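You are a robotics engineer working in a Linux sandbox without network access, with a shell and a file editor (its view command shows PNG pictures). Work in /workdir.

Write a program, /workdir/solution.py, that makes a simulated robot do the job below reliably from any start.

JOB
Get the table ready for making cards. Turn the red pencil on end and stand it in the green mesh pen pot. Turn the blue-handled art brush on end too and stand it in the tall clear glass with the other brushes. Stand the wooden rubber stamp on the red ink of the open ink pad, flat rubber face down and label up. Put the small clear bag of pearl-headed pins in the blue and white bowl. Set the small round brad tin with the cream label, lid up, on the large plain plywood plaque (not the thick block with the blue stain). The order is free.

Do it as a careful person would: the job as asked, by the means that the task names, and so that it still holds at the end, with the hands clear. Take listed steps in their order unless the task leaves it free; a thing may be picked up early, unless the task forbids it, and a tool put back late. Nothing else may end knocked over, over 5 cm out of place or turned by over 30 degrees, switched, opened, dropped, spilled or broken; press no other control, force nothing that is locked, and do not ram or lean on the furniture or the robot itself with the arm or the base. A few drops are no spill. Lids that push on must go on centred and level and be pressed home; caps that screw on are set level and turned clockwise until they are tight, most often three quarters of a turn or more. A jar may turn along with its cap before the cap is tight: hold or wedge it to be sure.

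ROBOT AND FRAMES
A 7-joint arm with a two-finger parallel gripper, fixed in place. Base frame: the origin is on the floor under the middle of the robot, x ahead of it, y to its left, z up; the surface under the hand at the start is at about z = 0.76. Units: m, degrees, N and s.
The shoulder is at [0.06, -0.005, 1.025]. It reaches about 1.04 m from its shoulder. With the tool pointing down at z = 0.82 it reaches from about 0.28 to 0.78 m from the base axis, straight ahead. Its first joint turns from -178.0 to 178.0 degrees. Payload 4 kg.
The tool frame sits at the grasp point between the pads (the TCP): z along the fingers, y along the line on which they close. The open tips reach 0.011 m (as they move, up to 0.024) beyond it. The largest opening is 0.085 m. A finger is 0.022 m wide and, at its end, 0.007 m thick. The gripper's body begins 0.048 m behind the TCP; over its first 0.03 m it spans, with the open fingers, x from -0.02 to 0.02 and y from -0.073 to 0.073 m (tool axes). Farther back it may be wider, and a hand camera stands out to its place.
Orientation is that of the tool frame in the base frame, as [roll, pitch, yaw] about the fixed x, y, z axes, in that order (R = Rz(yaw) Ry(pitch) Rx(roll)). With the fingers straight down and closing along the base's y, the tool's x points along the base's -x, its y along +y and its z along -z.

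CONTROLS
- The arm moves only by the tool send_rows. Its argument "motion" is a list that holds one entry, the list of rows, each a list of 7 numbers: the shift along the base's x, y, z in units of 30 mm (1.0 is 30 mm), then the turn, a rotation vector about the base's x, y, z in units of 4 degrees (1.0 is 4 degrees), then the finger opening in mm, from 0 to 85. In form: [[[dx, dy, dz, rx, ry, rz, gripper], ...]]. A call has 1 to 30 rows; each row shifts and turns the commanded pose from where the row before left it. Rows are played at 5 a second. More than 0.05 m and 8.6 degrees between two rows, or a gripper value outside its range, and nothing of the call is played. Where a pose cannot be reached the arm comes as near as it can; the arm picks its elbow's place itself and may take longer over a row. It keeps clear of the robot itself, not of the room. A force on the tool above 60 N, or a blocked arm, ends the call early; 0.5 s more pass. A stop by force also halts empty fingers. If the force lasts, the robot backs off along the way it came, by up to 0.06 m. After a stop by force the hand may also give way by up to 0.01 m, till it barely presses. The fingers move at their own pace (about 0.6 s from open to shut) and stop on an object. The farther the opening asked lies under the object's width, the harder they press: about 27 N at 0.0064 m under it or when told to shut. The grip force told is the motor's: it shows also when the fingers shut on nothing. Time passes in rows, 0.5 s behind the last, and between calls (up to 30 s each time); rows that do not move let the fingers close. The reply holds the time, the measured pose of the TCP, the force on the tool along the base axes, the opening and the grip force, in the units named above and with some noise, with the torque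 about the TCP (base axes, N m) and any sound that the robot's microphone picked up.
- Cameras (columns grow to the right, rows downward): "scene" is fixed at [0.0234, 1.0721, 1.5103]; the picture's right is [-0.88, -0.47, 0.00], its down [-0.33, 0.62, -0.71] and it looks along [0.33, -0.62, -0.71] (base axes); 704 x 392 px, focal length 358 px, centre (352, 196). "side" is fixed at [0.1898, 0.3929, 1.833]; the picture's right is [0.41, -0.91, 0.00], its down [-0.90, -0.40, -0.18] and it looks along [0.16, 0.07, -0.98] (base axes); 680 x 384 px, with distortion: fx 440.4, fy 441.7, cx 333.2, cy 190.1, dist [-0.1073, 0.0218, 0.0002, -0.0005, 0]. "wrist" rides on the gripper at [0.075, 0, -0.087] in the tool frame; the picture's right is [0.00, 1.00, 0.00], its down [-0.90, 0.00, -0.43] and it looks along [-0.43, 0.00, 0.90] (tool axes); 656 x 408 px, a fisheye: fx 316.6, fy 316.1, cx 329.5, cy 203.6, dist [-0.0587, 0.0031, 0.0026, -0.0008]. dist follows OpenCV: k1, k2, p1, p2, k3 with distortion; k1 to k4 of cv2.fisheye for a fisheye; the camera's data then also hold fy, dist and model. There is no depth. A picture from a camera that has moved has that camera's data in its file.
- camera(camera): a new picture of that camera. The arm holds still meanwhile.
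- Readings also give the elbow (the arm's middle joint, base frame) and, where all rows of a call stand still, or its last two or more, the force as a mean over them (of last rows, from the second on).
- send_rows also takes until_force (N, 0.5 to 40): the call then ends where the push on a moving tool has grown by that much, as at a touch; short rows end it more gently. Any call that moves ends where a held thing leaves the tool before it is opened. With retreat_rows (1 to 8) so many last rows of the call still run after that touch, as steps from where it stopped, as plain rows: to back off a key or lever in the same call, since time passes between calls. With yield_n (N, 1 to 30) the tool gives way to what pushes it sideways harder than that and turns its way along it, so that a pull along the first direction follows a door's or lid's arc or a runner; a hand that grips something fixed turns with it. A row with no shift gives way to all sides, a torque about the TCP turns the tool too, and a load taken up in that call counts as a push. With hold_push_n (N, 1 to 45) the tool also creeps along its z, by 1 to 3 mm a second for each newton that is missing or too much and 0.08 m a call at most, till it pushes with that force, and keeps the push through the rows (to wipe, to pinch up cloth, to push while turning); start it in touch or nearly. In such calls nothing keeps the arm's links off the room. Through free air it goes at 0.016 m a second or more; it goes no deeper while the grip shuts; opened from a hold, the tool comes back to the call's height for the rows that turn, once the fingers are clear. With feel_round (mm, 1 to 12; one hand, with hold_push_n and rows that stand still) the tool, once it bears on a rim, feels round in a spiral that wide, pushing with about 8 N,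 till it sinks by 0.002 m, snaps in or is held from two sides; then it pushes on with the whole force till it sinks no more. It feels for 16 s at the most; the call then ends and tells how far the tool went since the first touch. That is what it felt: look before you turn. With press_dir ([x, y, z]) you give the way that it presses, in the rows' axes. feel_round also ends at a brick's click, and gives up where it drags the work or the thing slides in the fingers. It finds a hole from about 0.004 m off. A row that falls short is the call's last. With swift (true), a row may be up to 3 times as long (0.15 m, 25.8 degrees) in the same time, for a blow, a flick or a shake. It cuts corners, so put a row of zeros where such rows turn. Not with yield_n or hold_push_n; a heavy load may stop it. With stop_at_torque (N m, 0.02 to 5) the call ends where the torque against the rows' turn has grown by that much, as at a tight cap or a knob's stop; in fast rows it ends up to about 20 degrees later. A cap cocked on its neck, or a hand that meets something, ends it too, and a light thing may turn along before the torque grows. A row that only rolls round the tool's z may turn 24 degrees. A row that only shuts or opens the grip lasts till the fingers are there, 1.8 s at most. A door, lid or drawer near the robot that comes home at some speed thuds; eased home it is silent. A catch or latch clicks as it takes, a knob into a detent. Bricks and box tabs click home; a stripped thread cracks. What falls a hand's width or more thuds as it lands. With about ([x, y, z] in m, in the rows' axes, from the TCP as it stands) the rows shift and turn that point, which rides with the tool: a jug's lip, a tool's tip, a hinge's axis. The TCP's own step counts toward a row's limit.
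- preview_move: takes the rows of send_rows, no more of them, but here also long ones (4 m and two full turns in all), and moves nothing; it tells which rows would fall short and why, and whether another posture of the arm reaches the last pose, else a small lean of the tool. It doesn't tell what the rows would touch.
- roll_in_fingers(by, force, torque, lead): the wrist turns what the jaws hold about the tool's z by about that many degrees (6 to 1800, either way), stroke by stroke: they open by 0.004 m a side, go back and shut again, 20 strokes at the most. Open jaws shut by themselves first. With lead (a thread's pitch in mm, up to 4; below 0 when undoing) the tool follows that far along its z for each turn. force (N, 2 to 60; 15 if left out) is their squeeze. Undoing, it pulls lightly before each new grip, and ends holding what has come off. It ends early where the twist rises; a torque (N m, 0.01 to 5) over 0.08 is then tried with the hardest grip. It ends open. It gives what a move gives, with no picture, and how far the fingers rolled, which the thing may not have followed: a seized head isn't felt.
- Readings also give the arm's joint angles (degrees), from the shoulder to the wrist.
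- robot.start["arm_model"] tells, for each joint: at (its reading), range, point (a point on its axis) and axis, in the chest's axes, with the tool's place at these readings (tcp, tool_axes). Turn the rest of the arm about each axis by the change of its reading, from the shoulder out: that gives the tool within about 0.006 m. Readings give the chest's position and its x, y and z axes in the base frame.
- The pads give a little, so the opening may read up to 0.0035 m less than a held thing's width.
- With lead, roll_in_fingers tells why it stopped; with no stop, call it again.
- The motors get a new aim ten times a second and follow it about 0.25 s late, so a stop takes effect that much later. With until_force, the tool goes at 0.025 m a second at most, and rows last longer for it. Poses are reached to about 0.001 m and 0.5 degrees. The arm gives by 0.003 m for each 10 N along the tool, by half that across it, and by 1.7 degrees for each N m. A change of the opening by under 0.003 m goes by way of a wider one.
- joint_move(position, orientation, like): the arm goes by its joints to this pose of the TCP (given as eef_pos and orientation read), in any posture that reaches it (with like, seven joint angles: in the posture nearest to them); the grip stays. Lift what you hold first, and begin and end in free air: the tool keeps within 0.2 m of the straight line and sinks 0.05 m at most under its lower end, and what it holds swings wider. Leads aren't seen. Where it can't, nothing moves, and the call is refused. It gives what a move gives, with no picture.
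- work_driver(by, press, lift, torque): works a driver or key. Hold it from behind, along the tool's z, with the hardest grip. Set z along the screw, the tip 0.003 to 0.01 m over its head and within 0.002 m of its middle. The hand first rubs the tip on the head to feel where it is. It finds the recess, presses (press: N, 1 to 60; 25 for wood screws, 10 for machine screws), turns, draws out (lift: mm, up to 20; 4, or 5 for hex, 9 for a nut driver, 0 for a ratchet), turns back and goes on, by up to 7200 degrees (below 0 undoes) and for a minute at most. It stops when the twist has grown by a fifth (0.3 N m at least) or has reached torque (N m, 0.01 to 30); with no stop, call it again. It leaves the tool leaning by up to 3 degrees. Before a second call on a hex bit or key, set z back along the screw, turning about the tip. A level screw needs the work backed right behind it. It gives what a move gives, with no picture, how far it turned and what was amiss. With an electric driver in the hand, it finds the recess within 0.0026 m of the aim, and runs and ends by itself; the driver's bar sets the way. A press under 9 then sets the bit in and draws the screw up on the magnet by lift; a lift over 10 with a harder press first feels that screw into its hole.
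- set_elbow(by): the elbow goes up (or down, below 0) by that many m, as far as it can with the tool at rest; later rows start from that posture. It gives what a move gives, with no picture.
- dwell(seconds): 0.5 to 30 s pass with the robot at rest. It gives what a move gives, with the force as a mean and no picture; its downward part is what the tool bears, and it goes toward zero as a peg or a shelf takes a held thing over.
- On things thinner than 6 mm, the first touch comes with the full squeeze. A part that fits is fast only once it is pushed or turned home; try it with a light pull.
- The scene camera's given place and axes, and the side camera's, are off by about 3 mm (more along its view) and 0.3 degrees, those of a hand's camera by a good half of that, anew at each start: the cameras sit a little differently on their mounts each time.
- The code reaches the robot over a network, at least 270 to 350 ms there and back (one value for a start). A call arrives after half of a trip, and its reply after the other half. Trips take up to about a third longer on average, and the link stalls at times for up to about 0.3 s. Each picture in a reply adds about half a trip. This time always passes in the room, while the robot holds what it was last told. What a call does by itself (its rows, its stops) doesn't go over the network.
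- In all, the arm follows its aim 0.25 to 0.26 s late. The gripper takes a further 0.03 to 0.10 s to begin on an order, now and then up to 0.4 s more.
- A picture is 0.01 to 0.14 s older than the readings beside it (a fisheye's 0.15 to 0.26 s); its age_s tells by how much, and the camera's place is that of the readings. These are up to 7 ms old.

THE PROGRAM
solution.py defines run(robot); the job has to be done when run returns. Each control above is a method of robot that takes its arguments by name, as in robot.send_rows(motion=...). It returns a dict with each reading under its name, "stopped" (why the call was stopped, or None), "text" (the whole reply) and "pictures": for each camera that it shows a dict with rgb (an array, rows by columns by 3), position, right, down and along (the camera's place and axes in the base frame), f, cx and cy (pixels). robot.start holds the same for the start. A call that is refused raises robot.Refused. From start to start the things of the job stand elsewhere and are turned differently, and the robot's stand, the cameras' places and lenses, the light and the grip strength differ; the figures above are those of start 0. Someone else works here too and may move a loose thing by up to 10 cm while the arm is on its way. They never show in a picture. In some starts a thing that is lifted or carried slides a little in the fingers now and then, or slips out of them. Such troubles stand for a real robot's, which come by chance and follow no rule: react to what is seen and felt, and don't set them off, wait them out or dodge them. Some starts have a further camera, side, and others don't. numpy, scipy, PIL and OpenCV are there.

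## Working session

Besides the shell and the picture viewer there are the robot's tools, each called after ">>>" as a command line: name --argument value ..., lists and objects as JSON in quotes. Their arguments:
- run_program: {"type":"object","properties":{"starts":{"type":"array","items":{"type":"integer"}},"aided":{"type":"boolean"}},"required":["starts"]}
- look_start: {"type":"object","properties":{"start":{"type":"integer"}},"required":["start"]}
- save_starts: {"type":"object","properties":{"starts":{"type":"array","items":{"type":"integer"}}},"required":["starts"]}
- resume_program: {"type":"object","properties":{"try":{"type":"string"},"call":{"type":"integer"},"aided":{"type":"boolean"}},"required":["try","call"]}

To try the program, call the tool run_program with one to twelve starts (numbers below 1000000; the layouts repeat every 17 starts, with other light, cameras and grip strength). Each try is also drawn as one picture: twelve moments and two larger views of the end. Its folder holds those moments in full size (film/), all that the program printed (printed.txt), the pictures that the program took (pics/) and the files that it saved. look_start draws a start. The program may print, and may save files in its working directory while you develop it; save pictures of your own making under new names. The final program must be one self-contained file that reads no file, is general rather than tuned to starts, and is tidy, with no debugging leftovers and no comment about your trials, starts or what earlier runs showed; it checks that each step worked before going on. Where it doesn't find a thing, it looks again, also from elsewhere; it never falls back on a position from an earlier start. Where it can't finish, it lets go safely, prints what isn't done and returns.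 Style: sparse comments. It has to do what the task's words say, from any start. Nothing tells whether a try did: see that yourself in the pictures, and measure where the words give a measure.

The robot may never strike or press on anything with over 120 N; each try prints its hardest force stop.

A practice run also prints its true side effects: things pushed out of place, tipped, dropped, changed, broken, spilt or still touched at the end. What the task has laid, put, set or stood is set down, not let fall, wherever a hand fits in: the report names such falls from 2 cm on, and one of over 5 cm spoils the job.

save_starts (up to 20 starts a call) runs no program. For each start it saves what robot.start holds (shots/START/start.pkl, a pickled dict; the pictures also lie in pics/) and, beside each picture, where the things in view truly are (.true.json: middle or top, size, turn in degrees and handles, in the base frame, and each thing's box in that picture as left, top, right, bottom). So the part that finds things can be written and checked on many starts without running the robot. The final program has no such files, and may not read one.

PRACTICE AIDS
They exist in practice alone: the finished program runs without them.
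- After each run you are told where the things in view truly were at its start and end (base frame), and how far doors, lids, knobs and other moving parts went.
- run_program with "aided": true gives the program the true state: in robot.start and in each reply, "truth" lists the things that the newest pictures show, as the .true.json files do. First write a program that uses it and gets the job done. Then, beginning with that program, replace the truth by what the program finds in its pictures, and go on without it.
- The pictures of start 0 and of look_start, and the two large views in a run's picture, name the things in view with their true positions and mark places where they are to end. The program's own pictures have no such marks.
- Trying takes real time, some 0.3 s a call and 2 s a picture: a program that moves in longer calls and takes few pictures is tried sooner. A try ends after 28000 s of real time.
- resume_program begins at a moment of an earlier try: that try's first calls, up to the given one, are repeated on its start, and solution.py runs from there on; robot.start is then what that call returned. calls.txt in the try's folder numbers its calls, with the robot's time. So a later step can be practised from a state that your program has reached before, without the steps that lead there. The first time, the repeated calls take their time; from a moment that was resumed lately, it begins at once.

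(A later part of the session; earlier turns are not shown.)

```bash
cd /workdir; cat src/f_job.py
```

```text
# ---------------------------------------------------------------- the job

# Two rounds of views over the whole table: the camera's x and y, its head and its tilt.
SURVEYS = [[viewpoint((x, y, 1.22), head, tilt) for x, y, head, tilt in views] for views in (
    ((0.33, 0.62, 90, 28), (0.38, 0.34, 90, 28), (0.4, 0.06, 90, 28), (0.42, -0.2, 70, 28), (0.62, 0.0, 20, 28),
     (0.56, 0.36, 40, 28)),
    ((0.42, 0.66, 55, 35), (0.22, 0.56, 70, 20), (0.5, 0.46, 40, 38), (0.38, 0.24, 35, 14), (0.58, 0.18, 20, 38),
     (0.46, -0.08, 0, 18)))]


class Hand:
    """Gets the hand, with what it holds, about the table and has it look at things."""

    def __init__(self, robot):
        self.pilot = Pilot(robot)
        self.eyes = Eyes(robot, self.pilot)
        self.things = self.eyes.things
        self.hold = None
        self.far = 0.6
        self.missed = np.zeros((0, 6))
        self.surveys = cycle(SURVEYS)

    def obstacles(self, *but, margin=MARGIN):
        return Obstacles((thing for name, thing in self.things.items() if name not in but), margin)

    def room(self):
        hold = self.hold
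        balls = np.vstack([hand_balls(hold.width), hold.balls()]) if hold else hand_balls(self.pilot.aim)
        return Room(balls, self.obstacles(hold and hold.name), self.far)

    def go_straight(self, goal, then):
        pilot = self.pilot
        routes = self.room().routes(pilot.pose, pilot.near(goal))
        if not routes:
            return False
        wholes = [route + [np.r_[p[:3], route[-1][3] + wrap(p[3] - route[-1][3]), p[4:]] for p in then]
                  for route in routes]
        asked = Counter()
        for i in np.argsort(pilot.arm.room_along(pilot.q, wholes) < 0, kind="stable"):
            way = round(routes[i][-1][3])
            asked[way] += 1
            if asked[way] <= 3 and pilot.reaches(wholes[i][1:]):
                pilot.follow(sampled(routes[i], *((0.03, 6.0) if self.hold else (0.045, 8.0))))
                return True
        return False

    def go_by_swing(self, goal, then):
        pilot = self.pilot
        for leave, legs in islice(self.room().swings(pilot.arm, pilot.pose, pilot.q, goal, then), 6):
            if pilot.reaches([pilot.near(leave)]):
                pilot.move(leave)
                print('     swing', len(legs))  # dev
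                if pilot.jump(*legs[0]):
                    if not all(pilot.jump(*leg) for leg in legs[1:]):
                        raise FellShort("a change of posture was refused")
                    pilot.move(goal)
                    return True
                if np.linalg.norm(pilot.pose[:3] - leave[:3]) > 0.01:
                    break
        return False

    def ease(self):
        """Takes joints that are near their limits away from them, and tells whether it did."""
        pilot = self.pilot
        if pilot.arm.room(pilot.q) < 10:
            for goal in self.room().steps(pilot.arm, pilot.pose, pilot.q)[:8]:
                if pilot.reaches([goal]):
                    print('     ease', (goal - pilot.pose).round(3))  # dev
                    pilot.move(goal, step=0.015)
                    return True
        return False

    def reach(self, options):
        """Goes clear of all known things to the start of the best option that the arm gets to; returns that option."""
        choices = []
        for option in options:
            if option.cost < options[0].cost + 3 and all(
                    np.abs(wrap(option.poses[0, 3:] - other.poses[0, 3:])).max() > 20 for other in choices):
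                choices.append(option)
        for _ in range(4):
            with suppress(FellShort):
                for go, option in product((self.go_straight, self.go_by_swing), choices[:4]):
                    if go(option.poses[0], option.poses[1:]):
                        # With its shoulder turned backward, the arm would soon run into a joint limit.
                        if abs(self.pilot.q[0]) > np.radians(135):
                            print('     unwind', np.degrees(self.pilot.q).round())  # dev
                            if not self.go_by_swing(option.poses[0], option.poses[1:]):
                                self.pilot.move(option.poses[0])
                        return option
                if not self.ease():
                    break
        self.missed = np.vstack([self.missed] + [option.poses[0] for option in choices[:4]])
        raise NoWay("the arm finds no clear way")

    def rate(self, options, name, target=None, hold=None, margin=MARGIN):
        """Keeps the options that are in reach and leave the hand room, the best first."""
        if not options:
            return []
        arm = self.pilot.arm
        _, postures, rooms = arm.postures(np.swapaxes([option.poses for option in options], 0, 1))
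        others = self.obstacles(name, target, margin=margin)
        own = Obstacles([self.things[target]] if target in ("bowl", "glass", "pot") else [])
        kept = []
        for option, room, forearm in zip(options, rooms, arm.forearm(postures)):
            if room < 3:
                continue
            balls, hover = hand_balls(option.opening), option.poses[:1]
            gap = min(clearance(option.poses, balls, others).min(), others.gaps(forearm).min() - 0.06)
            if hold:
                gap = min(gap, clearance(hover, hold.balls(), others)[0], lowest(hover, hold.balls())[0] - TABLE)
            if gap < 0.002:
                continue
            close = clearance(sampled(option.poses, 0.02), balls, own).min() if own.trees else 1.0
            if own.trees and name in LENGTH and hold:
                close = min(close, clearance(sampled(option.poses[:3], 0.01), hold.balls(), own).min() + 0.004)
            beyond = max(0, to_base(option.poses[-1], balls[:, :3])[:, 0].max() - self.far)
            cost = max(0, 15 - room) / 6 + 130 * max(0, 0.02 - gap) + 200 * max(0, 0.015 - close) + 10 * beyond
            cost += 3 * (np.abs(wrap(self.missed - hover)) < [0.01, 0.01, 0.01, 10, 10, 10]).all(1).sum()
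            if close > -0.01:
                kept.append(replace(option, cost=option.cost + cost))
        return sorted(kept, key=lambda option: option.cost)

    def check_hold(self):
        """Notes where the held thing has slipped out of the fingers, if it has."""
        hold = self.hold
        if hold and self.pilot.width < 0.0025:
            place, matrix = hold.frame(self.pilot.pose)
            self.things[hold.name] = Thing(hold.form, np.r_[place[:2], TABLE], bearing(matrix[:, 0]))
            self.eyes.dropped.add(hold.name)
            self.hold = None
            raise Trouble(f"the {hold.name} has slipped out of the fingers")

    def look(self):
        """A picture, and the same without what the held thing hides."""
        self.check_hold()
        view = self.eyes.look()
        return view, view.behind(self.hold.points(self.pilot.pose)) if self.hold else view

    def look_from(self, options):
        self.reach(options)
        if not self.hold and self.pilot.width < OPEN - 0.004:
            self.pilot.fingers(OPEN)
        return self.look()[1]

    def survey(self, names):
        """Looks over the whole table for the things, a second time from elsewhere for those not found."""
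        for poses in islice(self.surveys, 2):
            views = []
            for pose in poses:
                options = [Option(shifted(pose, rise * UP)[None], OPEN, 10 * rise) for rise in (0, 0.06, 0.12)]
                with suppress(NoWay):
                    views.append(self.look_from(self.rate(options, self.hold and self.hold.name, hold=self.hold)
                                                or options[:not self.hold]))
            first = views and self.eyes.unfit is None
            if first:
                self.eyes.calibrate(views)
            far = self.far + 0.1 if "pad" in self.things else 1.0
            names = [name for name in names if not (views and self.eyes.find(name, views, far))]
            self.far = max([self.far] + [thing.at[0] for thing in self.things.values()])
            if first:
                self.eyes.chart(views)
            if not names:
                return
        raise Trouble(f"not found: {', '.join(names)}")

    def inspect(self, name, count=1):
        """Finds a thing from close by, trying other sides and then the whole table; returns `count` views of it."""
        held, lost = self.hold and self.hold.name, name not in self.things
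        for _ in range(3):
            if lost:
                self.survey([name])
            options = self.rate(viewpoints(self.things[name], self.eyes.tall(name)), held, hold=self.hold)
            views, moved = [], None
            while options and len(views) < 3 and moved is None:
                view = self.look_from(options)
                self.eyes.watch(view, name, held)
                views.append(view)
                options = [option for option in options
                           if np.linalg.norm(to_base(option.poses[0], CAMERA[None])[0, :2] - view.position[:2]) > 0.08]
                if len(views) >= count or not options:
                    moved = self.eyes.refresh(name, views[-count:], anew=True)
            lost = moved is None
            if not lost and np.linalg.norm(self.things[name].at - view.position) < 0.6 and moved < 0.04:
                return views[-count:]
        raise Trouble(f"the {name} cannot be made out")


class Job(Hand):
    """Takes each thing, brings it to its place and checks that it is there."""

    def __init__(self, robot):
        super().__init__(robot)
        self.trusting = False
        self.brought = set()

    def ways_to_place(self, hold):
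        target = self.things[PLACE[hold.name]]
        return self.rate(placings(hold, target), hold.name, target.name, hold)

    def best_grip(self, thing, onward):
        """The grip that serves best both for taking the thing and for placing it; `onward` keeps the placing costs."""
        best, seat = None, PLACE[thing.name] if thing.at[2] > TABLE + 0.004 else None
        for grip in self.rate(grips(thing), thing.name, seat):
            if best and grip.cost > best.cost:
                break
            kind = (thing.form, round(grip.poses[-1, 4]), grip.width)
            if thing.form in ROLLED:
                onward[kind] = 0.0
            if kind not in onward:
                ways = self.ways_to_place(Hold.taking(thing, grip.poses[-1], grip.width))
                onward[kind] = ways[0].cost if ways else np.inf
            if grip.cost + onward[kind] < (best.cost if best else np.inf):
                best = replace(grip, cost=grip.cost + onward[kind])
        return best

    def confirm(self, name, view, slack):
        """Checks that the view shows the thing where it was thought to be, and the others too."""
        moved = self.eyes.refresh(name, [view])
        others = self.eyes.watch(view, name, self.hold and self.hold.name)
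        if moved is None and not self.trusting and not self.eyes.hidden(name, view):
            raise Trouble(f"the {name} is not seen where it was")
        if others and not self.trusting or (moved or 0) > slack:
            raise Trouble("things have been moved")

    def take(self, name, grip):
        pilot, planned = self.pilot, Hold.taking(self.things[name], grip.poses[-1], grip.width)
        askew = self.things[name].yaw - grip.poses[-1, 3]
        pilot.aim = grip.opening
        self.reach([grip])
        self.confirm(name, self.look()[1], 0.02)
        pose = planned.pose_for(np.zeros(3), self.things[name].at, spin(self.things[name].yaw))
        try:
            pilot.move(above(pose, 0.035, 0.035))
            if pilot.feel(above(pose, 0.012, 0.012), 6.0):
                raise Trouble(f"the fingers met something over the {name}")
            self.confirm(name, self.look()[1], 0.012)
            if name in LENGTH:
                if (pilot.land(pose, 3.0) or 0) > 0.005:
                    raise Trouble(f"the fingers met something beside the {name}")
                pilot.move(shifted(pilot.pose, 0.0008 * UP))
            elif pilot.feel(pose, 6.0) and pilot.pose[2] > pose[2] + 0.005:
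                raise Trouble(f"the fingers met something beside the {name}")
            self.confirm(name, self.look()[1], 0.012)
            pilot.fingers(0.0, 4)
            print('     width', name, pilot.width, pilot.force, 'tilt', pilot.pose[4].round(1))  # dev
            if abs(pilot.width - grip.width) > (0.02 if name == "bag" else 0.005):
                raise Trouble(f"the fingers missed the {name}")
        except Trouble:
            pilot.fingers(grip.opening, 2)
            pilot.move(above(pilot.pose, 0.015, 0.03), above(pilot.pose), step=0.015)
            raise
        # The closing pads have turned the thing parallel to them and centred it.
        self.hold = Hold.taking(replace(self.things[name], yaw=pilot.pose[3] + askew), pilot.pose, grip.width)
        self.hold.at[1] = planned.at[1]
        pilot.move(shifted(pilot.pose, 0.012 * UP), step=0.006)
        pilot.move(shifted(pilot.pose, 0.04 * UP), step=0.015)
        self.check_hold()

    def aligned(self, way):
        """The way, corrected by a new look at the place and at how a rod sits in the fingers."""
        hold, (whole, rest) = self.hold, self.look()
        target = self.things[PLACE[hold.name]]
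        if hold.name in LENGTH:
            foot = to_base(whole.pose, hold.place(foot_of(hold)[None]))[0]
            if Obstacles([target]).gaps(line(whole.position, foot)).min() > 0.01:
                self.hold = regripped(whole, hold)
                rest = whole.behind(self.hold.points(whole.pose))
        self.confirm(target.name, rest, 0.018)
        if np.linalg.norm(self.hold.points(way.poses[0]) - hold.points(way.poses[0]), axis=1).max() > 0.02:
            raise Trouble(f"the {hold.name} has slid in the fingers")
        poses = [self.hold.pose_for(np.zeros(3), *hold.frame(pose)) for pose in way.poses]
        return replace(way, poses=shifted(poses, self.things[target.name].at - target.at))

    def release(self, opening):
        hold = self.hold
        place, matrix = hold.frame(self.pilot.pose)
        self.pilot.fingers(opening, 4)
        self.things[hold.name], self.hold = Thing(hold.form, place, bearing(matrix[:, 0])), None
        self.things[hold.name].at[2] = self.eyes.seated(hold.name, np.r_[place[:2], TABLE, 0][None])[0, 2]

    def set_down(self, way, on_target=False):
        pilot, name = self.pilot, self.hold.name
        if on_target:
            way = self.aligned(way)
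            pilot.move(way.poses[0])
        try:
            early = pilot.feel(way.poses[1], 4.0)
            if on_target and not early:
                way = self.aligned(way)
                pilot.move(way.poses[1])
            height = pilot.land(way.poses[2], 3.0)
            print('     landed', name, height)  # dev
            if height is None or height > 0.02:
                raise Trouble(f"the {name} did not come to rest where it should")
            if on_target:
                self.confirm(PLACE[name], self.look()[1], 0.012)
            self.check_hold()
        except Trouble:
            pilot.move(shifted(pilot.pose, (way.poses[0, 2] - pilot.pose[2]) * UP), step=0.015)
            raise
        self.release(way.opening)
        pilot.move(above(pilot.pose, 0.01, 0.02), above(pilot.pose, 0.04, 0.07), step=0.015)

    def stand(self, way):
        pilot, name = self.pilot, self.hold.name
        way = self.aligned(way)
        try:
            for stage in (1, 2):
                pilot.move(way.poses[stage], step=0.015)
                way = self.aligned(way)
            pilot.move(way.poses[2])
            if pilot.feel(way.poses[3], 2.5):
                raise Trouble(f"the {name} met something at the mouth of the {PLACE[name]}")
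            way = self.aligned(way)
            height = pilot.land(way.poses[4], 2.5)
            print('     landed', name, height)  # dev
            if height is None or abs(height) > 0.008:
                raise Trouble(f"the {name} did not come to rest in the {PLACE[name]}")
            self.confirm(PLACE[name], self.look()[1], 0.012)
        except Trouble:
            pilot.move(shifted(pilot.pose, max(0, way.poses[2, 2] - pilot.pose[2]) * UP), way.poses[1], step=0.012)
            raise
        holder = self.things[PLACE[name]]
        holder.contents = np.vstack([holder.contents, self.hold.points(pilot.pose) - holder.at])
        self.release(way.opening)
        del self.things[name]
        with suppress(FellShort):
            pilot.move(shifted(pilot.pose, 0.07 * UP), step=0.01)

    def study(self, target):
        """Looks at a thing's place from close by; for the glass, also at where the brushes stand in it."""
        views = self.inspect(target, 3 if target == "glass" else 1)
        if target == "glass":
            self.things[target].contents = brushes_in(views, self.things[target])

    def deliver(self, name):
        """Brings the held thing to its place, and finds that place anew if it is not as expected."""
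        for tries in range(4):
            self.trusting = tries > 1
            way = self.reach(self.ways_to_place(self.hold))
            self.brought.add(name)
            print('   way', way.poses[-1].round(3), round(way.cost, 2), np.degrees(self.pilot.q).round())  # dev
            try:
                return self.stand(way) if name in LENGTH else self.set_down(way, on_target=True)
            except Trouble as trouble:
                if not self.hold:
                    raise
                print(f"{name}: {trouble}")
                if isinstance(trouble, FellShort):
                    self.missed = np.vstack([self.missed, way.poses[0]])
                self.pilot.fingers(0.0)
                self.check_hold()
                self.study(PLACE[name])
        raise Trouble(f"the {name} could not be put in its place")

    def free_spots(self, thing):
        """The thing at other spots and turns where the table is bare, with their costs, the nearest first."""
        others, spots = self.obstacles(thing.name), []
        for dx, dy, turn in product(np.linspace(-0.24, 0.24, 9), np.linspace(-0.24, 0.24, 9), range(-180, 180, 30)):
            moved = replace(thing, at=np.r_[thing.at[:2] + [dx, dy], TABLE], yaw=thing.yaw + turn)
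            if moved.at[0] < self.far - 0.08 and self.eyes.bare(moved) and others.gaps(moved.points()).min() > 0.03:
                spots.append((4 * np.hypot(dx, dy) + abs(turn) / 200, moved))
        return sorted(spots, key=lambda spot: spot[0])

    def shift(self, name, limit, onward):
        """Lays a thing down on a free spot, if taking it from there costs less than `limit` in all."""
        thing, best = self.things[name], None
        firsts = (self.rate(grips(thing, flat=True), name) or self.rate(cramped_grips(thing), name, margin=0.003))[:5]
        for cost, moved in self.free_spots(thing)[:250 * bool(firsts)]:
            if best and cost + firsts[0].cost + min(onward.values()) > limit - 0.3:
                break
            second = self.best_grip(moved, onward)
            for first in firsts:
                if second and cost + first.cost + second.cost < limit:
                    hold = Hold.taking(thing, first.poses[-1], first.width)
                    ways = settings(hold, moved.at, [moved.yaw], cost + first.cost + second.cost)
                    ways = self.rate(ways, name, hold=hold)
                    if ways and ways[0].cost < limit:
                        best, limit = (first, moved), ways[0].cost
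        if best:
            first, moved = best
            print('   shift', name, round(limit, 2), (moved.spot() - thing.spot()).round(3), round(first.cost, 2))  # dev
            self.take(name, first)
            self.set_down(self.reach(settings(self.hold, moved.at, [moved.yaw])))
        return best is not None

    def put_back(self):
        """Sets the held thing down where it was taken or on a bare spot; failing that, right below the hand."""
        thing = self.things[self.hold.name]
        spots = [(0.0, thing)] + self.free_spots(thing)[:60]
        with suppress(Trouble):
            ways = [way for cost, spot in spots for way in settings(self.hold, spot.at, [spot.yaw], cost)]
            self.set_down(self.reach(self.rate(ways, thing.name, hold=self.hold)))
        if self.hold:
            with suppress(Trouble):
                self.pilot.feel(np.r_[self.pilot.pose[:2], TABLE, self.pilot.pose[3:]], 3.0)
            self.release(min(OPEN, self.hold.width + 0.016))
            self.pilot.move(above(self.pilot.pose))

    def recover(self):
        """Gets the hand empty after a step that went wrong."""
        with suppress(Trouble):
            if self.hold:
                self.pilot.fingers(0.0)
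                self.check_hold()
                self.put_back()

    def bring(self, name):
        if name == "brush" or PLACE[name] not in self.things:
            self.study(PLACE[name])
        self.inspect(name, 2 if name == "stamp" and name in self.eyes.dropped else 1)
        onward = {}
        grip = self.best_grip(self.things[name], onward)
        fair = 5.0 if name == "bag" else 3.5
        if (grip is None or grip.cost > fair) and self.shift(name, grip.cost - 0.5 if grip else np.inf, onward):
            self.inspect(name)
            grip = self.best_grip(self.things[name], onward)
        if grip is None:
            raise NoWay(f"there is no room to take the {name} and bring it to its place")
        print('   grip', name, grip.poses[-1].round(3), round(grip.cost, 2), self.pilot.time)  # dev
        self.take(name, grip)
        if self.hold.form in ROLLED:
            self.hold = self.hold.rolled()
            self.things[name].form = self.hold.form
            self.put_back()
        else:
            self.deliver(name)
            self.eyes.dropped.discard(name)

    def in_place(self, name):
        thing, target = self.things.get(name), self.things.get(PLACE[name])
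        if thing and target and name not in self.brought and np.linalg.norm(thing.at - target.at) > 0.1:
            return False
        if name in self.eyes.dropped and name not in LENGTH and not self.trusting:
            return False
        if name not in ("stamp", "tin"):
            return any(self.eyes.shows_inside(name, self.inspect(PLACE[name], count)) for count in (2, 3))
        views = self.inspect(PLACE[name])
        if name not in self.things or self.eyes.refresh(name, views) is None:
            self.inspect(name)
        return self.eyes.rests_on(name)

    def settle(self, name):
        """Works at a thing till it is seen in its place, and tells whether it is."""
        for tries in range(7):
            self.trusting = tries > 2
            if tries == 3:
                with suppress(Trouble):
                    self.survey([name])
            try:
                if self.in_place(name):
                    return True
                if tries < 6:
                    self.bring(name)
            except Trouble as trouble:
                print(f"{name}: {trouble}")
                self.recover()
        return False


def run(robot):
    job = Job(robot)
    dev_start(job)  # dev
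    with suppress(Trouble):
        job.survey(list(HEIGHT))
    for name in PLACE:
        job.settle(name)
    left = [name for name in reversed(PLACE) if not job.settle(name)]
    with suppress(Trouble):
        job.pilot.move(shifted(job.pilot.pose, 0.05 * UP))
    for name in left:
        print(f"Not done: the {name} is not in its place at the {PLACE[name]}.")
    if not left:
        print("All five things are in their places.")
```

```bash
cd /workdir; cat src/a_geometry.py
```

```text
"""Gets the table ready for making cards: stamp, tin, bag, brush and pencil go to their places.

A pose of the tool is [x, y, z, head, tilt, side]: head is the bearing of the hand camera, tilt
leans the fingers toward that bearing, side leans them across it (metres and degrees).
"""
from collections import Counter
from contextlib import suppress
from copy import copy
from dataclasses import dataclass, field, replace
from functools import lru_cache
from itertools import cycle, islice, product

import cv2
import numpy as np
from scipy.spatial import cKDTree
from scipy.spatial.transform import Rotation

TABLE = 0.76
UP = np.array([0.0, 0.0, 1.0])
SHOULDER = np.array([0.06, 0.0, 1.025])
CAMERA = np.array([0.075, 0.0, -0.087])
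OPEN = 0.085
MARGIN = 0.008


class Trouble(Exception):
    """A step did not work; the thing is looked for again and the step is tried anew."""


class FellShort(Trouble):
    """The arm's joints did not allow a move."""


class NoWay(Trouble):
    """No free way was found for a move."""


# ---------------------------------------------------------------- geometry

def wrap(angle, period=360.0):
    return (angle + period / 2) % period - period / 2


def bearing(v):
    v = np.asarray(v)
    return np.degrees(np.arctan2(v[..., 1], v[..., 0]))


def outward(p):
    return bearing(np.asarray(p)[..., :2] - SHOULDER[:2])


def level(angle):
    a = np.radians(angle)
    return np.stack([np.cos(a), np.sin(a), np.zeros_like(a)], -1)


def unit(v):
    return v / np.linalg.norm(v, axis=-1, keepdims=True)


def spin(angle):
    return Rotation.from_euler("z", angle, degrees=True).as_matrix()


def axes(pose):
    pose = np.asarray(pose, float)
    euler = np.stack([pose[..., 5] + 180, -pose[..., 4], pose[..., 3]], -1).reshape(-1, 3)
    return Rotation.from_euler("xyz", euler, degrees=True).as_matrix().reshape(pose.shape[:-1] + (3, 3))


def pose_of(position, matrix):
    roll, pitch, yaw = Rotation.from_matrix(matrix).as_euler("xyz", degrees=True).T
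    return np.concatenate([position, np.stack([yaw, -pitch, wrap(roll - 180)], -1)], -1)


def pose_with(local, place, head, tilt, side=0.0):
    """The pose that brings the point `local` of the tool frame to `place`."""
    pose = np.array([0, 0, 0, head, tilt, side], float)
    pose[:3] = place - axes(pose) @ local
    return pose


def shifted(pose, by):
    return np.asarray(pose) + np.r_[by, 0, 0, 0]


def to_base(pose, local):
    pose = np.asarray(pose)
    return pose[..., None, :3] + local @ np.swapaxes(axes(pose), -1, -2)


def to_tool(pose, points):
    return (points - pose[:3]) @ axes(pose)


def ring(radius, z, count=None):
    count = count or max(8, int(radius * 1300))
    return radius * level(np.arange(count) * 360 / count) + z * UP


def line(a, b, step=0.005):
    return np.linspace(a, b, int(np.linalg.norm(np.subtract(b, a)) / step) + 2)


def sheet(length, width, z, step=0.005):
    x, y = np.meshgrid(line(-length / 2, length / 2, step), line(-width / 2, width / 2, step))
    return np.column_stack([x.ravel(), y.ravel(), np.full(x.size, z)])


def sampled(waypoints, step=0.04, turn=7.5):
    """Poses along straight legs between the waypoints, without the first one."""
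    out = []
    for a, b in zip(waypoints[:-1], waypoints[1:]):
        n = int(np.ceil(max(np.linalg.norm(b[:3] - a[:3]) / step, np.linalg.norm(b[3:] - a[3:]) / turn, 1e-6)))
        out += list(np.linspace(a, b, n + 1)[1:])
    return np.array(out)


# ---------------------------------------------------------------- the arm and the hand

class Arm:
    """Kinematics of the arm, for many postures at once."""

    def __init__(self, start):
        model = start["arm_model"]
        chest, chest_axes = np.array(start["chest position"]), np.array(start["chest axes"])
        self.home = np.radians(model["at"])
        self.low, self.high = np.radians(model["range"]).T
        self.points = chest + np.array(model["point"]) @ chest_axes
        self.axes = unit(np.array(model["axis"]) @ chest_axes)
        self.tcp = chest + np.array(model["tcp"]) @ chest_axes
        self.tool = Rotation.from_euler("xyz", start["orientation"], degrees=True).as_matrix()

    def forward(self, q):
        turn, shift = np.tile(np.eye(3), (len(q), 1, 1)), np.zeros((len(q), 3))
        points, directions = [], []
        for i, (point, axis) in enumerate(zip(self.points, self.axes)):
            points.append(turn @ point + shift)
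            directions.append(turn @ axis)
            turn = turn @ Rotation.from_rotvec(np.outer(q[:, i] - self.home[i], axis)).as_matrix()
            shift = points[-1] - turn @ point
        return turn @ self.tcp + shift, turn @ self.tool, np.stack(points, 1), np.stack(directions, 1)

    def guess(self, poses, flip):
        """An elbow-up posture; `flip` chooses between the two ways that the wrist can bend."""
        upper, fore, hand = 0.421, 0.314, 0.31
        goal = axes(poses)
        wrist = poses[:, :3] - hand * goal[:, :, 2] - SHOULDER
        span = np.clip(np.linalg.norm(wrist, axis=1), 0.25, upper + fore - 0.005)
        q = np.zeros((len(poses), 7))
        q[:, 0] = np.arctan2(wrist[:, 1], wrist[:, 0])
        q[:, 3] = np.arccos((span ** 2 - upper ** 2 - fore ** 2) / (2 * upper * fore))
        q[:, 1] = (np.arctan2(np.hypot(wrist[:, 0], wrist[:, 1]), wrist[:, 2])
                   - np.arctan2(fore * np.sin(q[:, 3]), upper + fore * np.cos(q[:, 3])))
        _, straight, _, directions = self.forward(q)
        roll, bend = directions[:, 4], directions[:, 5]
        basis = np.stack([np.cross(bend, roll), bend, roll], -1)
        rest = np.swapaxes(basis, 1, 2) @ goal @ np.swapaxes(straight, 1, 2) @ basis
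        sign = -1 if flip else 1
        q[:, 4] = np.arctan2(sign * rest[:, 1, 2], sign * rest[:, 0, 2])
        q[:, 5] = sign * np.arccos(np.clip(rest[:, 2, 2], -1, 1))
        q[:, 6] = np.arctan2(sign * rest[:, 2, 1], -sign * rest[:, 2, 0])
        return q

    def room(self, q):
        """How many degrees each posture is from the nearest joint limit, or from a nearly stretched elbow."""
        return np.minimum(np.degrees(np.minimum(q - self.low, self.high - q)).min(-1), np.degrees(q[..., 3]) - 14)

    def solve(self, poses, q, rounds=25):
        """Returns postures near q and their room to the joint limits (degrees; below 0 if unreached)."""
        goal = axes(poses)
        ease = np.radians([25, 25, 25, 20, 25, 20, 25])
        q = np.clip(q, self.low, self.high)
        for i in range(rounds + 1):
            position, matrix, points, directions = self.forward(q)
            error = np.hstack([poses[:, :3] - position,
                               0.3 * Rotation.from_matrix(goal @ np.swapaxes(matrix, 1, 2)).as_rotvec()])
            if i == rounds:
                break
            jac = np.concatenate([np.cross(directions, position[:, None] - points), 0.3 * directions], 2)
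            pull = np.maximum(self.low + ease - q, 0) - np.maximum(q - self.high + ease, 0)
            pull[:, 2] -= 0.1 * q[:, 2]
            pull *= 0.4 * (i < rounds - 3)
            left = error - np.einsum("nij,ni->nj", jac, pull)
            damped = np.swapaxes(jac, 1, 2) @ jac + 3e-4 * np.eye(6)
            step = pull + (jac @ np.linalg.solve(damped, left[..., None]))[..., 0]
            q = np.clip(q + np.clip(step, -0.3, 0.3), self.low, self.high)
        return q, np.where(np.linalg.norm(error, axis=1) < 0.003, self.room(q), -1.0)

    def follow(self, stages, flip):
        """For each chain of poses: the postures at its two ends, and the least room along it."""
        first, room = self.solve(stages[0], self.guess(stages[0], flip))
        last = first
        for poses in stages[1:]:
            last, more = self.solve(poses, last, 12)
            room = np.minimum(room, more)
        return first, last, np.minimum(room, 25 - 0.02 * np.degrees(np.abs(first[:, 4])))

    def postures(self, stages):
        """As follow, with the wrist bent the way that leaves more room."""
        one, other = self.follow(stages, False), self.follow(stages, True)
        better = other[2] > one[2]
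        return [np.where(better, b.T, a.T).T for a, b in zip(one, other)]

    def room_along(self, q, routes):
        """The least room to the joint limits along each route, starting from the posture q."""
        paths = [sampled(route, 0.01, 2.0) for route in routes]
        stages = np.stack([path[np.linspace(0, len(path) - 1, 36).astype(int)] for path in paths], 1)
        q, least = np.tile(q, (len(routes), 1)), np.inf
        for poses in stages[1:]:
            q, room = self.solve(poses, q, 7)
            least = np.minimum(least, room)
        return least

    def forearm(self, q):
        points = self.forward(q)[2]
        return points[:, None, 5] + np.linspace(0, 1, 8)[:, None] * (points[:, None, 3] - points[:, None, 5])


def tip_reach(width):
    """How far the finger tips stand beyond the TCP."""
    return np.sqrt(0.0575 ** 2 - (0.037 - (OPEN - width) / 2) ** 2) - 0.033


@lru_cache(maxsize=64)
def hand_balls(width):
    """The hand as balls [x, y, z, radius] in the tool frame."""
    tip, half, shut = tip_reach(width), width / 2, 1 - width / OPEN
    knuckle = np.array([0.062 - 0.007 * shut, -0.087 + 0.024 * shut])
    joint = np.array([half + 0.0255, tip - 0.051])
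    pivot = np.array([half + 0.0075, tip - 0.0445])
    pad = np.array([half + 0.0037, tip - 0.0037])
    parts = [(pad, pad - [0, 0.032], (-0.0073, 0, 0.0073), 0.0039),
             (pad + [0.006, -0.018], joint, (-0.007, 0, 0.007), 0.007),
             (joint, knuckle, (-0.007, 0.007), 0.008),
             (knuckle, (0.03, -0.083), (-0.007, 0.007), 0.009),
             (pivot, (0.013, -0.077), (-0.013, 0, 0.013), 0.007)]
    balls = [[x, s * y, z, r] for a, b, xs, r in parts for y, z in line(a, b, 1.5 * r) for x in xs for s in (-1, 1)]
    balls += [[x, y, -0.085, 0.022] for x in (-0.012, 0.012) for y in (-0.022, 0, 0.022)]
    balls += [[0, 0, -0.115, 0.043]] + [[0, 0, z, 0.048] for z in np.arange(-0.15, -0.32, -0.032)]
    balls += [[0.083, 0, -0.104, 0.03], [0.05, 0, -0.12, 0.02]]
    balls += [[0.06, y, -0.155, 0.022] for y in (-0.03, 0, 0.03)]
    return np.array(balls)


class Obstacles:
    """Things to keep clear of; those that tip easily get a margin."""

    def __init__(self, things, margin=MARGIN):
        groups = {}
        for thing in things:
            groups.setdefault(margin * (thing.name in ("glass", "pot")), []).append(thing.points())
        self.trees = {margin: cKDTree(np.vstack(points)) for margin, points in groups.items()}

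    def gaps(self, points):
        gaps = np.full(points.shape[:-1], 0.13)
        for margin, tree in self.trees.items():
            gaps = np.minimum(gaps, tree.query(points, distance_upper_bound=0.14)[0] - margin)
        return gaps


def clearance(poses, balls, obstacles):
    """The least gap between the balls and the obstacles at each pose, up to 0.08 m."""
    return np.minimum((obstacles.gaps(to_base(poses, balls[:, :3])) - balls[:, 3]).min(-1), 0.08)


def lowest(poses, balls):
    return (to_base(poses, balls[:, :3])[..., 2] - balls[:, 3]).min(-1)


class Room:
    """Finds ways for the hand, with what it holds, between the things on the table."""

    def __init__(self, balls, obstacles, far):
        self.balls, self.obstacles, self.far = balls, obstacles, far

    def crowding(self, waypoints, least, floor):
        """How closely a way passes by things; None if it is under `floor` or nearer than `least` (at start, at end)."""
        poses = sampled(waypoints, 0.025, 8.0)
        if lowest(poses, self.balls).min() < floor:
            return None
        gaps = clearance(poses, self.balls, self.obstacles)
        return np.maximum(0.055 - gaps, 0).sum() if (gaps >= np.linspace(*least, len(gaps) + 1)[1:]).all() else None

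    def gate(self, pose, height, inward):
        """The pose raised to a height and drawn toward the robot, if the way there is free."""
        gate = shifted(pose, max(0, height - pose[2]) * UP - inward * level(outward(pose)))
        gap = clearance(pose[None], self.balls, self.obstacles)[0]
        least = min(0.02, gap - 0.002) if inward else min(0.003, gap - 0.006)
        return None if self.crowding([pose, gate], (least, least), 0) is None else gate

    def routes(self, start, goal):
        """Free ways of straight legs, the shortest first; some turn the hand on the spot, near the robot."""
        ends = np.array([start, goal])
        turn = goal[3] - start[3]
        rounds = [0, -np.copysign(360, turn)][:1 + (abs(turn) > 20)]
        least = np.minimum(0.024, clearance(ends, self.balls, self.obstacles)) - 0.004
        floor = min(TABLE + 0.035, lowest(ends, self.balls).min()) - 0.004
        crowding = self.crowding(ends, least, floor)
        found = [] if crowding is None else [(len(sampled(ends)) + 40 * crowding, list(ends))]
        across = level(bearing(goal - start) + 90)
        radius = np.linalg.norm(ends[:, :2] - SHOULDER[:2], axis=1).mean()
        for lift, inward in product((0, 0.04, 0.08, 0.13, 0.19, 0.26), (0, 0.1)):
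            height = max(start[2], goal[2]) + lift
            leave, arrive = self.gate(start, height, inward), self.gate(goal, height, inward)
            if leave is None or arrive is None:
                continue
            for more in rounds:
                extra = np.array([0, 0, 0, more, 0, 0])
                middle = (leave + arrive + extra) / 2
                vias = [[np.r_[(SHOULDER + (radius - inward) * level(outward(middle)) + bow * across)[:2], middle[2:]]]
                        for bow in (0, -0.1, 0.1)]
                if abs(turn + more) > 60 and not inward:
                    spots = [(SHOULDER + 0.42 * level(outward(end)))[:2] for end in ends]
                    vias += [[np.r_[spot, leave[2:]], np.r_[spot, arrive[2:]] + extra] for spot in spots]
                for via in vias:
                    route = [start, leave, *via, arrive + extra, goal + extra]
                    crowding = self.crowding(route[1:-1], (0.02, 0.02), TABLE + 0.03)
                    if crowding is not None:
                        found.append((len(sampled(route)) + 40 * crowding, route))
        return [route for _, route in sorted(found, key=lambda item: item[0])]

    def steps(self, arm, start, q):
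        """Small free moves that leave the joints more room, the best first."""
        least = min(0.02, clearance(start[None], self.balls, self.obstacles)[0]) - 0.002
        floor = min(TABLE + 0.03, lowest(start, self.balls)) - 0.002
        goals = np.array([start + np.r_[rise * UP - inward * level(outward(start)), head, tilt, 0] for
                          rise, inward, head, tilt in product((0, 0.05), (0, 0.06), (-30, 0, 30), (-15, 0, 15))])
        rooms = arm.solve(goals, np.tile(q, (len(goals), 1)))[1]
        return [goals[i] for i in np.argsort(-rooms) if rooms[i] > arm.room(q) + 2
                and self.crowding([start, goals[i]], (least, least), floor) is not None]

    def gates(self, arm, pose, q):
        """Poses high over the given one from which the arm reaches it in a straight line, with their postures."""
        poses = [self.gate(pose, height, inward) for height in (1.0, 1.08, 1.16, 1.24) for inward in (0, 0.1, 0.2)]
        poses = np.unique([p for p in poses if p is not None] + [pose], axis=0)
        postures, fits = np.tile(q, (len(poses), 1)), True
        for part in (0.25, 0.5, 0.75, 1.0):
            postures, room = arm.solve(pose + part * (poses - pose), postures, 10)
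            fits = fits & (room > 2)
        fits |= (poses == pose).all(1)
        return list(zip(poses[fits], postures[fits]))

    def legs(self, arm, corners):
        """Cuts a way through the postures into nearly straight joint moves; None unless it is high and free."""
        legs = []
        for a, b in zip(corners[:-1], corners[1:]):
            postures = np.linspace(a, b, 31)
            poses = pose_of(*arm.forward(postures)[:2])
            x, _, z = to_base(poses, self.balls[:, :3]).T
            if (lowest(poses, self.balls).min() < TABLE + 0.14 or x[z < 1.25].max(initial=0) > self.far + 0.08
                    or poses[:, 0].min() < 0.1 or poses[:, 2].max() > 1.45
                    or clearance(poses, self.balls, self.obstacles).min() < 0.055):
                return None
            for count in (1, 2, 3, 5, 6):
                parts = [poses[i:i + 30 // count + 1, :3] for i in range(0, 30, 30 // count)]
                if all(cKDTree(line(p[0], p[-1])).query(p)[0].max() < 0.16
                       and p[:, 2].min() > min(p[0, 2], p[-1, 2]) - 0.035 for p in parts):
                    break
            legs += list(zip(poses, postures))[30 // count::30 // count]
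        return legs

    def swings(self, arm, start, q, goal, then):
        """Free ways that change the arm's posture high over the table: where to leave, and the joint moves."""
        chains = [arm.follow([np.array([p]) for p in (goal, *then)], flip) for flip in (False, True)]
        enough = np.clip(max(room[0] for _, _, room in chains), 0, 10)
        arrivals = [gate for first, _, room in chains if room[0] >= enough for gate in self.gates(arm, goal, first[0])]
        pairs = sorted(product(self.gates(arm, start, q), arrivals),
                       key=lambda pair: np.abs(pair[0][1] - pair[1][1]).max()
                       + 3 * np.linalg.norm(pair[0][0] - start) + 3 * np.linalg.norm(pair[1][0] - goal))
        for straighten, ((leave, first), (_, last)) in product((False, True), pairs):
            folded = np.radians([np.clip(outward(leave), 0, 40), -15, 0, 125])
            between = [np.r_[folded, p[4], np.copysign(0.2, p[5]), p[6]] for p in (first, last)] if straighten else []
            legs = self.legs(arm, [first, *between, last])
            if legs:
                yield leave, legs
```

```bash
cd /workdir; cat runs/027_start344/dev.txt | cut -c1-260 | head -150
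```

```text
[5]      camera [-0.9 -0.3  5.6] 0.45
[5]      find stamp ('stamp', [0.469, 0.22, 0.76, 88.85], 1.0, 1.0, 1.02)
[5]      find pad ('pad', [0.676, 0.279, 0.76, 92.644], 1.0, 1.0, 1.21)
[5]      find tin ('tin', [0.606, 0.471, 0.76, 0.0], 1.0, 1.0, 0.67)
[5]      find plaque ('plaque', [0.235, 0.52, 0.76, 101.299], 1.0, 1.0, 0.58)
[5]      find bag ('bag', [0.484, 0.439, 0.76, 116.547], 1.0, 1.0, 2.27)
[5]      find bowl ('bowl', [0.385, 0.697, 0.76, 0.0], 1.0, 1.0, 0.38)
[5]      find brush ('brush', [0.317, 0.285, 0.76, 83.796], 1.0, 1.0, 2.02)
[5]      find glass ('glass', [0.516, 0.13, 0.76, 0.0], 1.0, 1.0, 0.64)
[5]      find pencil ('pencil', [0.393, 0.301, 0.76, 78.666], 1.0, 1.0, 2.38)
[5]      find pot ('pot', [0.49, 0.306, 0.76, 0.0], 1.0, 1.0, 0.8)
[6]      refresh stamp ([0.47, 0.219, 0.76, 89.507], 1.0, 1.0, 1.68, 2.1)
[6]    shift stamp 4.38 [ -0.12  -0.12   0.   -30.  ] 2.05
[7]      refresh stamp ([0.471, 0.221, 0.76, 89.507], 1.0, 1.0, 1.46, 2.0)
[8]      refresh stamp ([0.47, 0.22, 0.76, 89.507], 1.0, 1.0, 0.8, 1.1)
[9]      refresh stamp ([0.471, 0.222, 0.76, 89.507], 0.73, 1.0, 0.8, 2.3)
[9]      width stamp 0.032 [ 0.  -0.2 -0.6] tilt -6.1
[9]      feel: stopped in row 6: the force on the tool changed by as much as was asked; the commanded pose now lies on the row's line, as far along as the tool got [ 0.0011 -0.0008  0.0141] [-0.2 -0.2  0.1]
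[9]      landed stamp 9.82188780194182e-05
[10]      refresh stamp ([0.351, 0.095, 0.76, 59.507], 1.0, 1.0, 1.64, 2.9)
[10]    grip stamp [  0.353   0.098   0.793 239.507  15.      0.   ] 1.17 115.0
[11]      refresh stamp ([0.349, 0.095, 0.76, 59.507], 1.0, 1.0, 1.67, 2.8)
[12]      refresh stamp ([0.348, 0.095, 0.76, 59.507], 1.0, 1.0, 1.66, 0.3)
[13]      refresh stamp ([0.348, 0.095, 0.76, 60.0], 1.0, 1.0, 1.58, 0.2)
[13]      width stamp 0.032 [ 0.7 -0.5  1. ] tilt 15.0
[13]    way [ 0.676  0.276  0.808 92.644 15.     0.   ] 1.17 [ 17.  54.   7.  53. -21.  71.  86.]
[14]      refresh pad ([0.676, 0.279, 0.76, 93.116], 1.0, 0.54, 1.69, 0.5)
[15]      refresh pad ([0.677, 0.279, 0.76, 92.738], 1.0, 0.32, 1.49, 0.8)
[15]      feel: stopped in row 8: the force on the tool changed by as much as was asked; the commanded pose now lies on the row's line, as far along as the tool got [-0.001   0.0005  0.014 ] [-0.4  1.   0.6]
[15]      landed stamp 0.0
[16]      refresh pad ([0.677, 0.279, 0.76, 92.88], 1.0, 0.46, 1.47, 0.4)
[17]      refresh pad ([0.677, 0.278, 0.76, 92.738], 1.0, 1.0, 1.58, 1.7)
[17]      refresh stamp ([0.676, 0.276, 0.774, -87.841], 1.0, 1.0, 1.72, 3.3)
[17]      offsets stamp [0.0327 0.0176]
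[18]      refresh tin ([0.607, 0.471, 0.76, 0.0], 1.0, 1.0, 0.94, 1.2)
[18]    grip tin [ 0.606  0.47   0.783 40.716 15.     0.   ] 0.0 174.2
[19]      refresh tin ([0.607, 0.471, 0.76, 0.0], 1.0, 1.0, 0.96, 0.2)
[20]      refresh tin ([0.607, 0.471, 0.76, 0.0], 1.0, 1.0, 0.75, 0.3)
[21]      refresh tin ([0.607, 0.471, 0.76, 0.0], 1.0, 1.0, 0.62, 0.0)
[21]      width tin 0.0726 [-0.2 -0.2 -0.1] tilt 15.1
[21]    way [ 0.235  0.519  0.792 71.37  15.1   -0.1  ] 0.0 [ 83.  31.  16. 106. -18.  30.  16.]
[22]      refresh plaque ([0.236, 0.519, 0.76, 100.872], 1.0, 0.57, 0.86, 1.5)
[23]      refresh plaque ([0.236, 0.519, 0.76, 100.633], 1.0, 0.37, 0.91, 0.3)
[23]      feel: stopped in row 8: the force on the tool changed by as much as was asked; the commanded pose now lies on the row's line, as far along as the tool got [0.0003 0.0005 0.0141] [-0.1 -0.1 -0.1]
[23]      landed tin 0.0001000916389646278
[24]      refresh plaque ([0.236, 0.52, 0.76, 100.633], 1.0, 0.38, 0.9, 1.1)
[25]      refresh plaque ([0.237, 0.52, 0.76, 101.06], 1.0, 0.72, 0.74, 0.6)
[25]      refresh tin ([0.237, 0.519, 0.769, 0.0], 1.0, 1.0, 0.83, 0.3)
[25]      offsets tin [0.0361 0.0359]
[26]      refresh bag ([0.485, 0.439, 0.76, 118.141], 1.0, 1.0, 2.76, 1.2)
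[26]    grip bag [  0.475   0.433   0.791 208.141  15.      0.   ] 2.38 221.5
[27]      refresh bag ([0.483, 0.439, 0.76, 120.531], 1.0, 1.0, 2.45, 1.8)
[28]      refresh bag ([0.484, 0.439, 0.76, 120.0], 1.0, 1.0, 2.41, 0.7)
[29]      refresh bag ([0.484, 0.44, 0.76, 121.328], 1.0, 1.0, 2.25, 0.9)
[29]      width bag 0.0621 [-0.4 -0.5  0. ] tilt 14.9
[29]    way [ 0.388  0.702  0.821 64.965 26.9   -0.1  ] 1.76 [ 70.  53.  12.  58. -13.  43.   7.]
[30]      refresh bowl ([0.387, 0.697, 0.76, 0.0], 1.0, 0.44, 0.97, 1.2)
[31]      refresh bowl ([0.386, 0.697, 0.76, 0.0], 1.0, 0.65, 0.82, 0.4)
[31]      feel: stopped in row 6: the force on the tool changed by as much as was asked; the commanded pose now lies on the row's line, as far along as the tool got [-0.0001  0.0005  0.0164] [0.7 0.6 1. ]
[31]      landed bag 0.002360454233103715
[32]      refresh bowl ([0.387, 0.697, 0.76, 0.0], 1.0, 0.46, 0.98, 0.4)
[34]      refresh bowl ([0.386, 0.696, 0.76, 0.0], 1.0, 1.0, 0.67, 0.5)
[34]      filled 0.44
[37]      refresh glass ([0.516, 0.13, 0.76, 0.0], 1.0, 1.0, 0.67, 0.6)
[37]      heads [[0.012, -0.027, 0.22], [0.025, -0.017, 0.22], [0.03, 0.021, 0.22]]
[37]      unwind [ 166.  -49.   74.  122. -123.  -77.  116.]
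[37]      swing 2
[38]      refresh brush ([0.319, 0.285, 0.76, 82.676], 1.0, 1.0, 2.74, 1.9)
[38]    shift brush 1.34 [ 0.   -0.06  0.   30.  ] 0.0
[39]      refresh brush ([0.318, 0.284, 0.76, 83.032], 1.0, 1.0, 2.8, 0.8)
[40]      refresh brush ([0.318, 0.284, 0.76, 83.185], 1.0, 1.0, 2.71, 0.3)
[40]      feel: stopped in row 8: the force on the tool changed by as much as was asked; the commanded pose now lies on the row's line, as far along as the tool got [-0.0005  0.0015  0.0122] [0.3 0.  0.9]
[41]      refresh brush ([0.319, 0.284, 0.76, 82.88], 1.0, 1.0, 2.63, 0.5)
[41]      width brush 0.0089 [-0.4  0.5 -0.1] tilt -0.0
[41]      feel: stopped in row 6: the force on the tool changed by as much as was asked; the commanded pose now lies on the row's line, as far along as the tool got [0.0009 0.0008 0.0139] [0.4 0.2 0.5]
[41]      landed brush -0.00010397401003303663
[42]      refresh brush ([0.318, 0.226, 0.76, 113.083], 1.0, 1.0, 2.73, 1.3)
[42]    grip brush [  0.286   0.302   0.784 293.083  55.      0.   ] 0.35 349.8
[43]      refresh brush ([0.319, 0.223, 0.76, 112.255], 1.0, 1.0, 2.65, 2.9)
[44]      refresh brush ([0.318, 0.223, 0.76, 112.407], 1.0, 1.0, 2.65, 0.7)
[44]      feel: stopped in row 7: the force on the tool changed by as much as was asked; the commanded pose now lies on the row's line, as far along as the tool got [-0.0005  0.0005  0.0124] [ 0.3 -0.8  1.2]
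[45]      refresh brush ([0.318, 0.223, 0.76, 112.407], 1.0, 1.0, 2.22, 0.3)
[45]      width brush 0.0067 [-0.1  0.1 -0.2] tilt 55.1
[45]    way [  0.475   0.141   0.967 172.792 -39.924   1.987] 0.15 [ 97. -15.  35. 111.  44.  74. 100.]
[46]      brush slide -0.005 -1.0 2.46 2.09
[46]      refresh glass ([0.513, 0.131, 0.76, 0.0], 1.0, 0.67, 0.63, 3.4)
[47]      brush slide -0.005 -1.0 2.6 2.25
[47]      refresh glass ([0.513, 0.131, 0.76, 0.0], 1.0, 0.72, 0.71, 0.2)
[48]      brush slide -0.005 -1.0 2.67 2.32
[48]      refresh glass ([0.514, 0.131, 0.76, 0.0], 1.0, 0.86, 0.72, 1.1)
[49]      refresh glass ([0.513, 0.132, 0.76, 0.0], 1.0, 0.81, 0.71, 0.8)
[49]      feel: stopped in row 4: the force on the tool changed by as much as was asked; the commanded pose now lies on the row's line, as far along as the tool got [-0.0001  0.0001  0.0178] [ 0.3 -0.3  0.6]
[49]      landed brush 0.0037864434595514807
[50]      refresh glass ([0.514, 0.132, 0.76, 0.0], 1.0, 0.84, 0.56, 0.8)
[52]      refresh glass ([0.515, 0.13, 0.76, 0.0], 1.0, 1.0, 0.66, 2.1)
[52]      standing brush 0.0 [[-0.014, -0.014, 0.013], [-0.007, -0.032, 0.237]]
[55]      refresh glass ([0.516, 0.13, 0.76, 0.0], 1.0, 1.0, 0.63, 0.5)
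[55]      standing brush 0.38 [[0.01, 0.01, 0.013], [-0.041, 0.007, 0.232]]
[55]      unwind [161. -22. 111. 109.  34.  46. -30.]
[55]      swing 1
[57]      refresh pot ([0.49, 0.305, 0.76, 0.0], 1.0, 1.0, 1.42, 1.0)
[57]      standing pencil 0.0 [[-0.016, -0.028, 0.004], [0.013, -0.042, 0.173]]
[59] !!! pencil: a move was stopped (stopped in row 2: the arm was blocked (arm near the robot's body); the commanded pose is now the measured one)
[61]      refresh pot ([0.49, 0.305, 0.76, 0.0], 1.0, 1.0, 1.37, 0.4)
[61]      standing pencil 0.0 [[-0.016, -0.028, 0.004], [0.013, -0.042, 0.173]]
[63] !!! pencil: a move was stopped (stopped in row 2: the arm was blocked (arm near the robot's body); the commanded pose is now the measured one)
[65]      refresh pot ([0.49, 0.305, 0.76, 0.0], 1.0, 1.0, 1.43, 0.2)
[65]      standing pencil 0.0 [[-0.016, -0.028, 0.004], [0.013, -0.042, 0.173]]
[67] !!! pencil: a move was stopped (stopped in row 2: the arm was blocked (arm near the robot's body); the commanded pose is now the measured one)
[73]      find pencil ('pencil', [0.394, 0.301, 0.76, 78.733], 1.0, 1.0, 2.38)
[75]      refresh pot ([0.491, 0.305, 0.76, 0.0], 1.0, 1.0, 1.49, 0.3)
[75]      standing pencil 0.0 [[-0.016, -0.028, 0.004], [0.013, -0.042, 0.173]]
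[77] !!! pencil: a move was stopped (stopped in row 2: the arm was blocked (arm near the robot's body); the commanded pose is now the measured one)
[79]      refresh pot ([0.491, 0.305, 0.76, 0.0], 1.0, 1.0, 1.42, 0.3)
[79]      standing pencil 0.0 [[-0.016, -0.028, 0.004], [0.013, -0.042, 0.173]]
[81] !!! pencil: a move was stopped (stopped in row 2: the arm was blocked (arm near the robot's body); the commanded pose is now the measured one)
[83]      refresh pot ([0.491, 0.305, 0.76, 0.0], 1.0, 1.0, 1.45, 0.4)
[83]      standing pencil 0.0 [[-0.016, -0.028, 0.004], [0.013, -0.042, 0.173]]
[85] !!! pencil: a move was stopped (stopped in row 2: the arm was blocked (arm near the robot's body); the commanded pose is now the measured one)
[87]      refresh pot ([0.491, 0.305, 0.76, 0.0], 1.0, 1.0, 1.43, 0.2)
[87]      standing pencil 0.0 [[-0.016, -0.028, 0.004], [0.013, -0.042, 0.173]]
[90]      refresh pot ([0.491, 0.305, 0.76, 0.0], 1.0, 1.0, 1.34, 0.0)
[90]      standing pencil 0.0 [[-0.016, -0.028, 0.004], [0.013, -0.042, 0.173]]
[90]      unwind [158. -26. 104. 109.  40.  49. -35.]
[90]      swing 1
[92]      refresh pot ([0.49, 0.305, 0.76, 0.0], 1.0, 1.0, 1.44, 0.2)
[92]      standing pencil 0.0 [[-0.016, -0.028, 0.004], [0.013, -0.042, 0.173]]
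[94] !!! pencil: a move was stopped (stopped in row 2: the arm was blocked (arm near the robot's body); the commanded pose is now the measured one)
[96]      refresh pot ([0.491, 0.305, 0.76, 0.0], 1.0, 1.0, 1.43, 0.4)
[96]      standing pencil 0.0 [[-0.016, -0.028, 0.004], [0.013, -0.042, 0.173]]
[98] !!! pencil: a move was stopped (stopped in row 2: the arm was blocked (arm near the robot's body); the commanded pose is now the measured one)
[100]      refresh pot ([0.49, 0.305, 0.76, 0.0], 1.0, 1.0, 1.45, 0.4)
[100]      standing pencil 0.0 [[-0.016, -0.028, 0.004], [0.013, -0.042, 0.173]]
[103]      refresh pot ([0.49, 0.305, 0.76, 0.0], 1.0, 1.0, 1.35, 0.4)
[103]      standing pencil 0.0 [[-0.016, -0.028, 0.004], [0.013, -0.042, 0.173]]
[103]      unwind [156. -17. 104. 127.  35.  33. -34.]
[103]      swing 1
[104]      refresh pencil ([0.394, 0.3, 0.76, 78.133], 1.0, 1.0, 2.78, 1.1)
[104]    grip pencil [ 0.381  0.237  0.786 78.133 48.     0.   ] 1.72 704.6
[105]      refresh pencil ([0.394, 0.303, 0.76, 78.4], 1.0, 1.0, 2.73, 2.7)
[106]      refresh pencil ([0.395, 0.303, 0.76, 78.4], 1.0, 1.0, 2.6, 0.5)
[106]      feel: stopped in row 9: the force on the tool changed by as much as was asked; the commanded pose now lies on the row's line, as far along as the tool got [0.0008 0.0004 0.0123] [-0.8  0.3  0.6]
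[107]      refresh pencil ([0.395, 0.302, 0.76, 78.2], 1.0, 1.0, 2.59, 0.4)
[107]      width pencil 0.0076 [ 0.9  0.  -0.6] tilt 48.0
[107] !!! pencil: a move was stopped (stopped in row 7: the held thing left the tool; the commanded pose is now the measured one)
[113]      find pencil ('pencil', [0.367, 0.267, 0.76, 75.533], 1.0, 1.0, 2.3)
[114]      refresh pencil ([0.369, 0.266, 0.76, 75.0], 1.0, 1.0, 2.45, 1.9)
[114]    shift pencil 1.35 [-0.06  0.    0.   30.  ] 0.4
[115]      refresh pencil ([0.368, 0.265, 0.76, 75.466], 1.0, 1.0, 2.7, 1.1)
[116]      refresh pencil ([0.337, 0.193, 0.76, 76.266], 1.0, 1.0, 2.63, 77.9)
```

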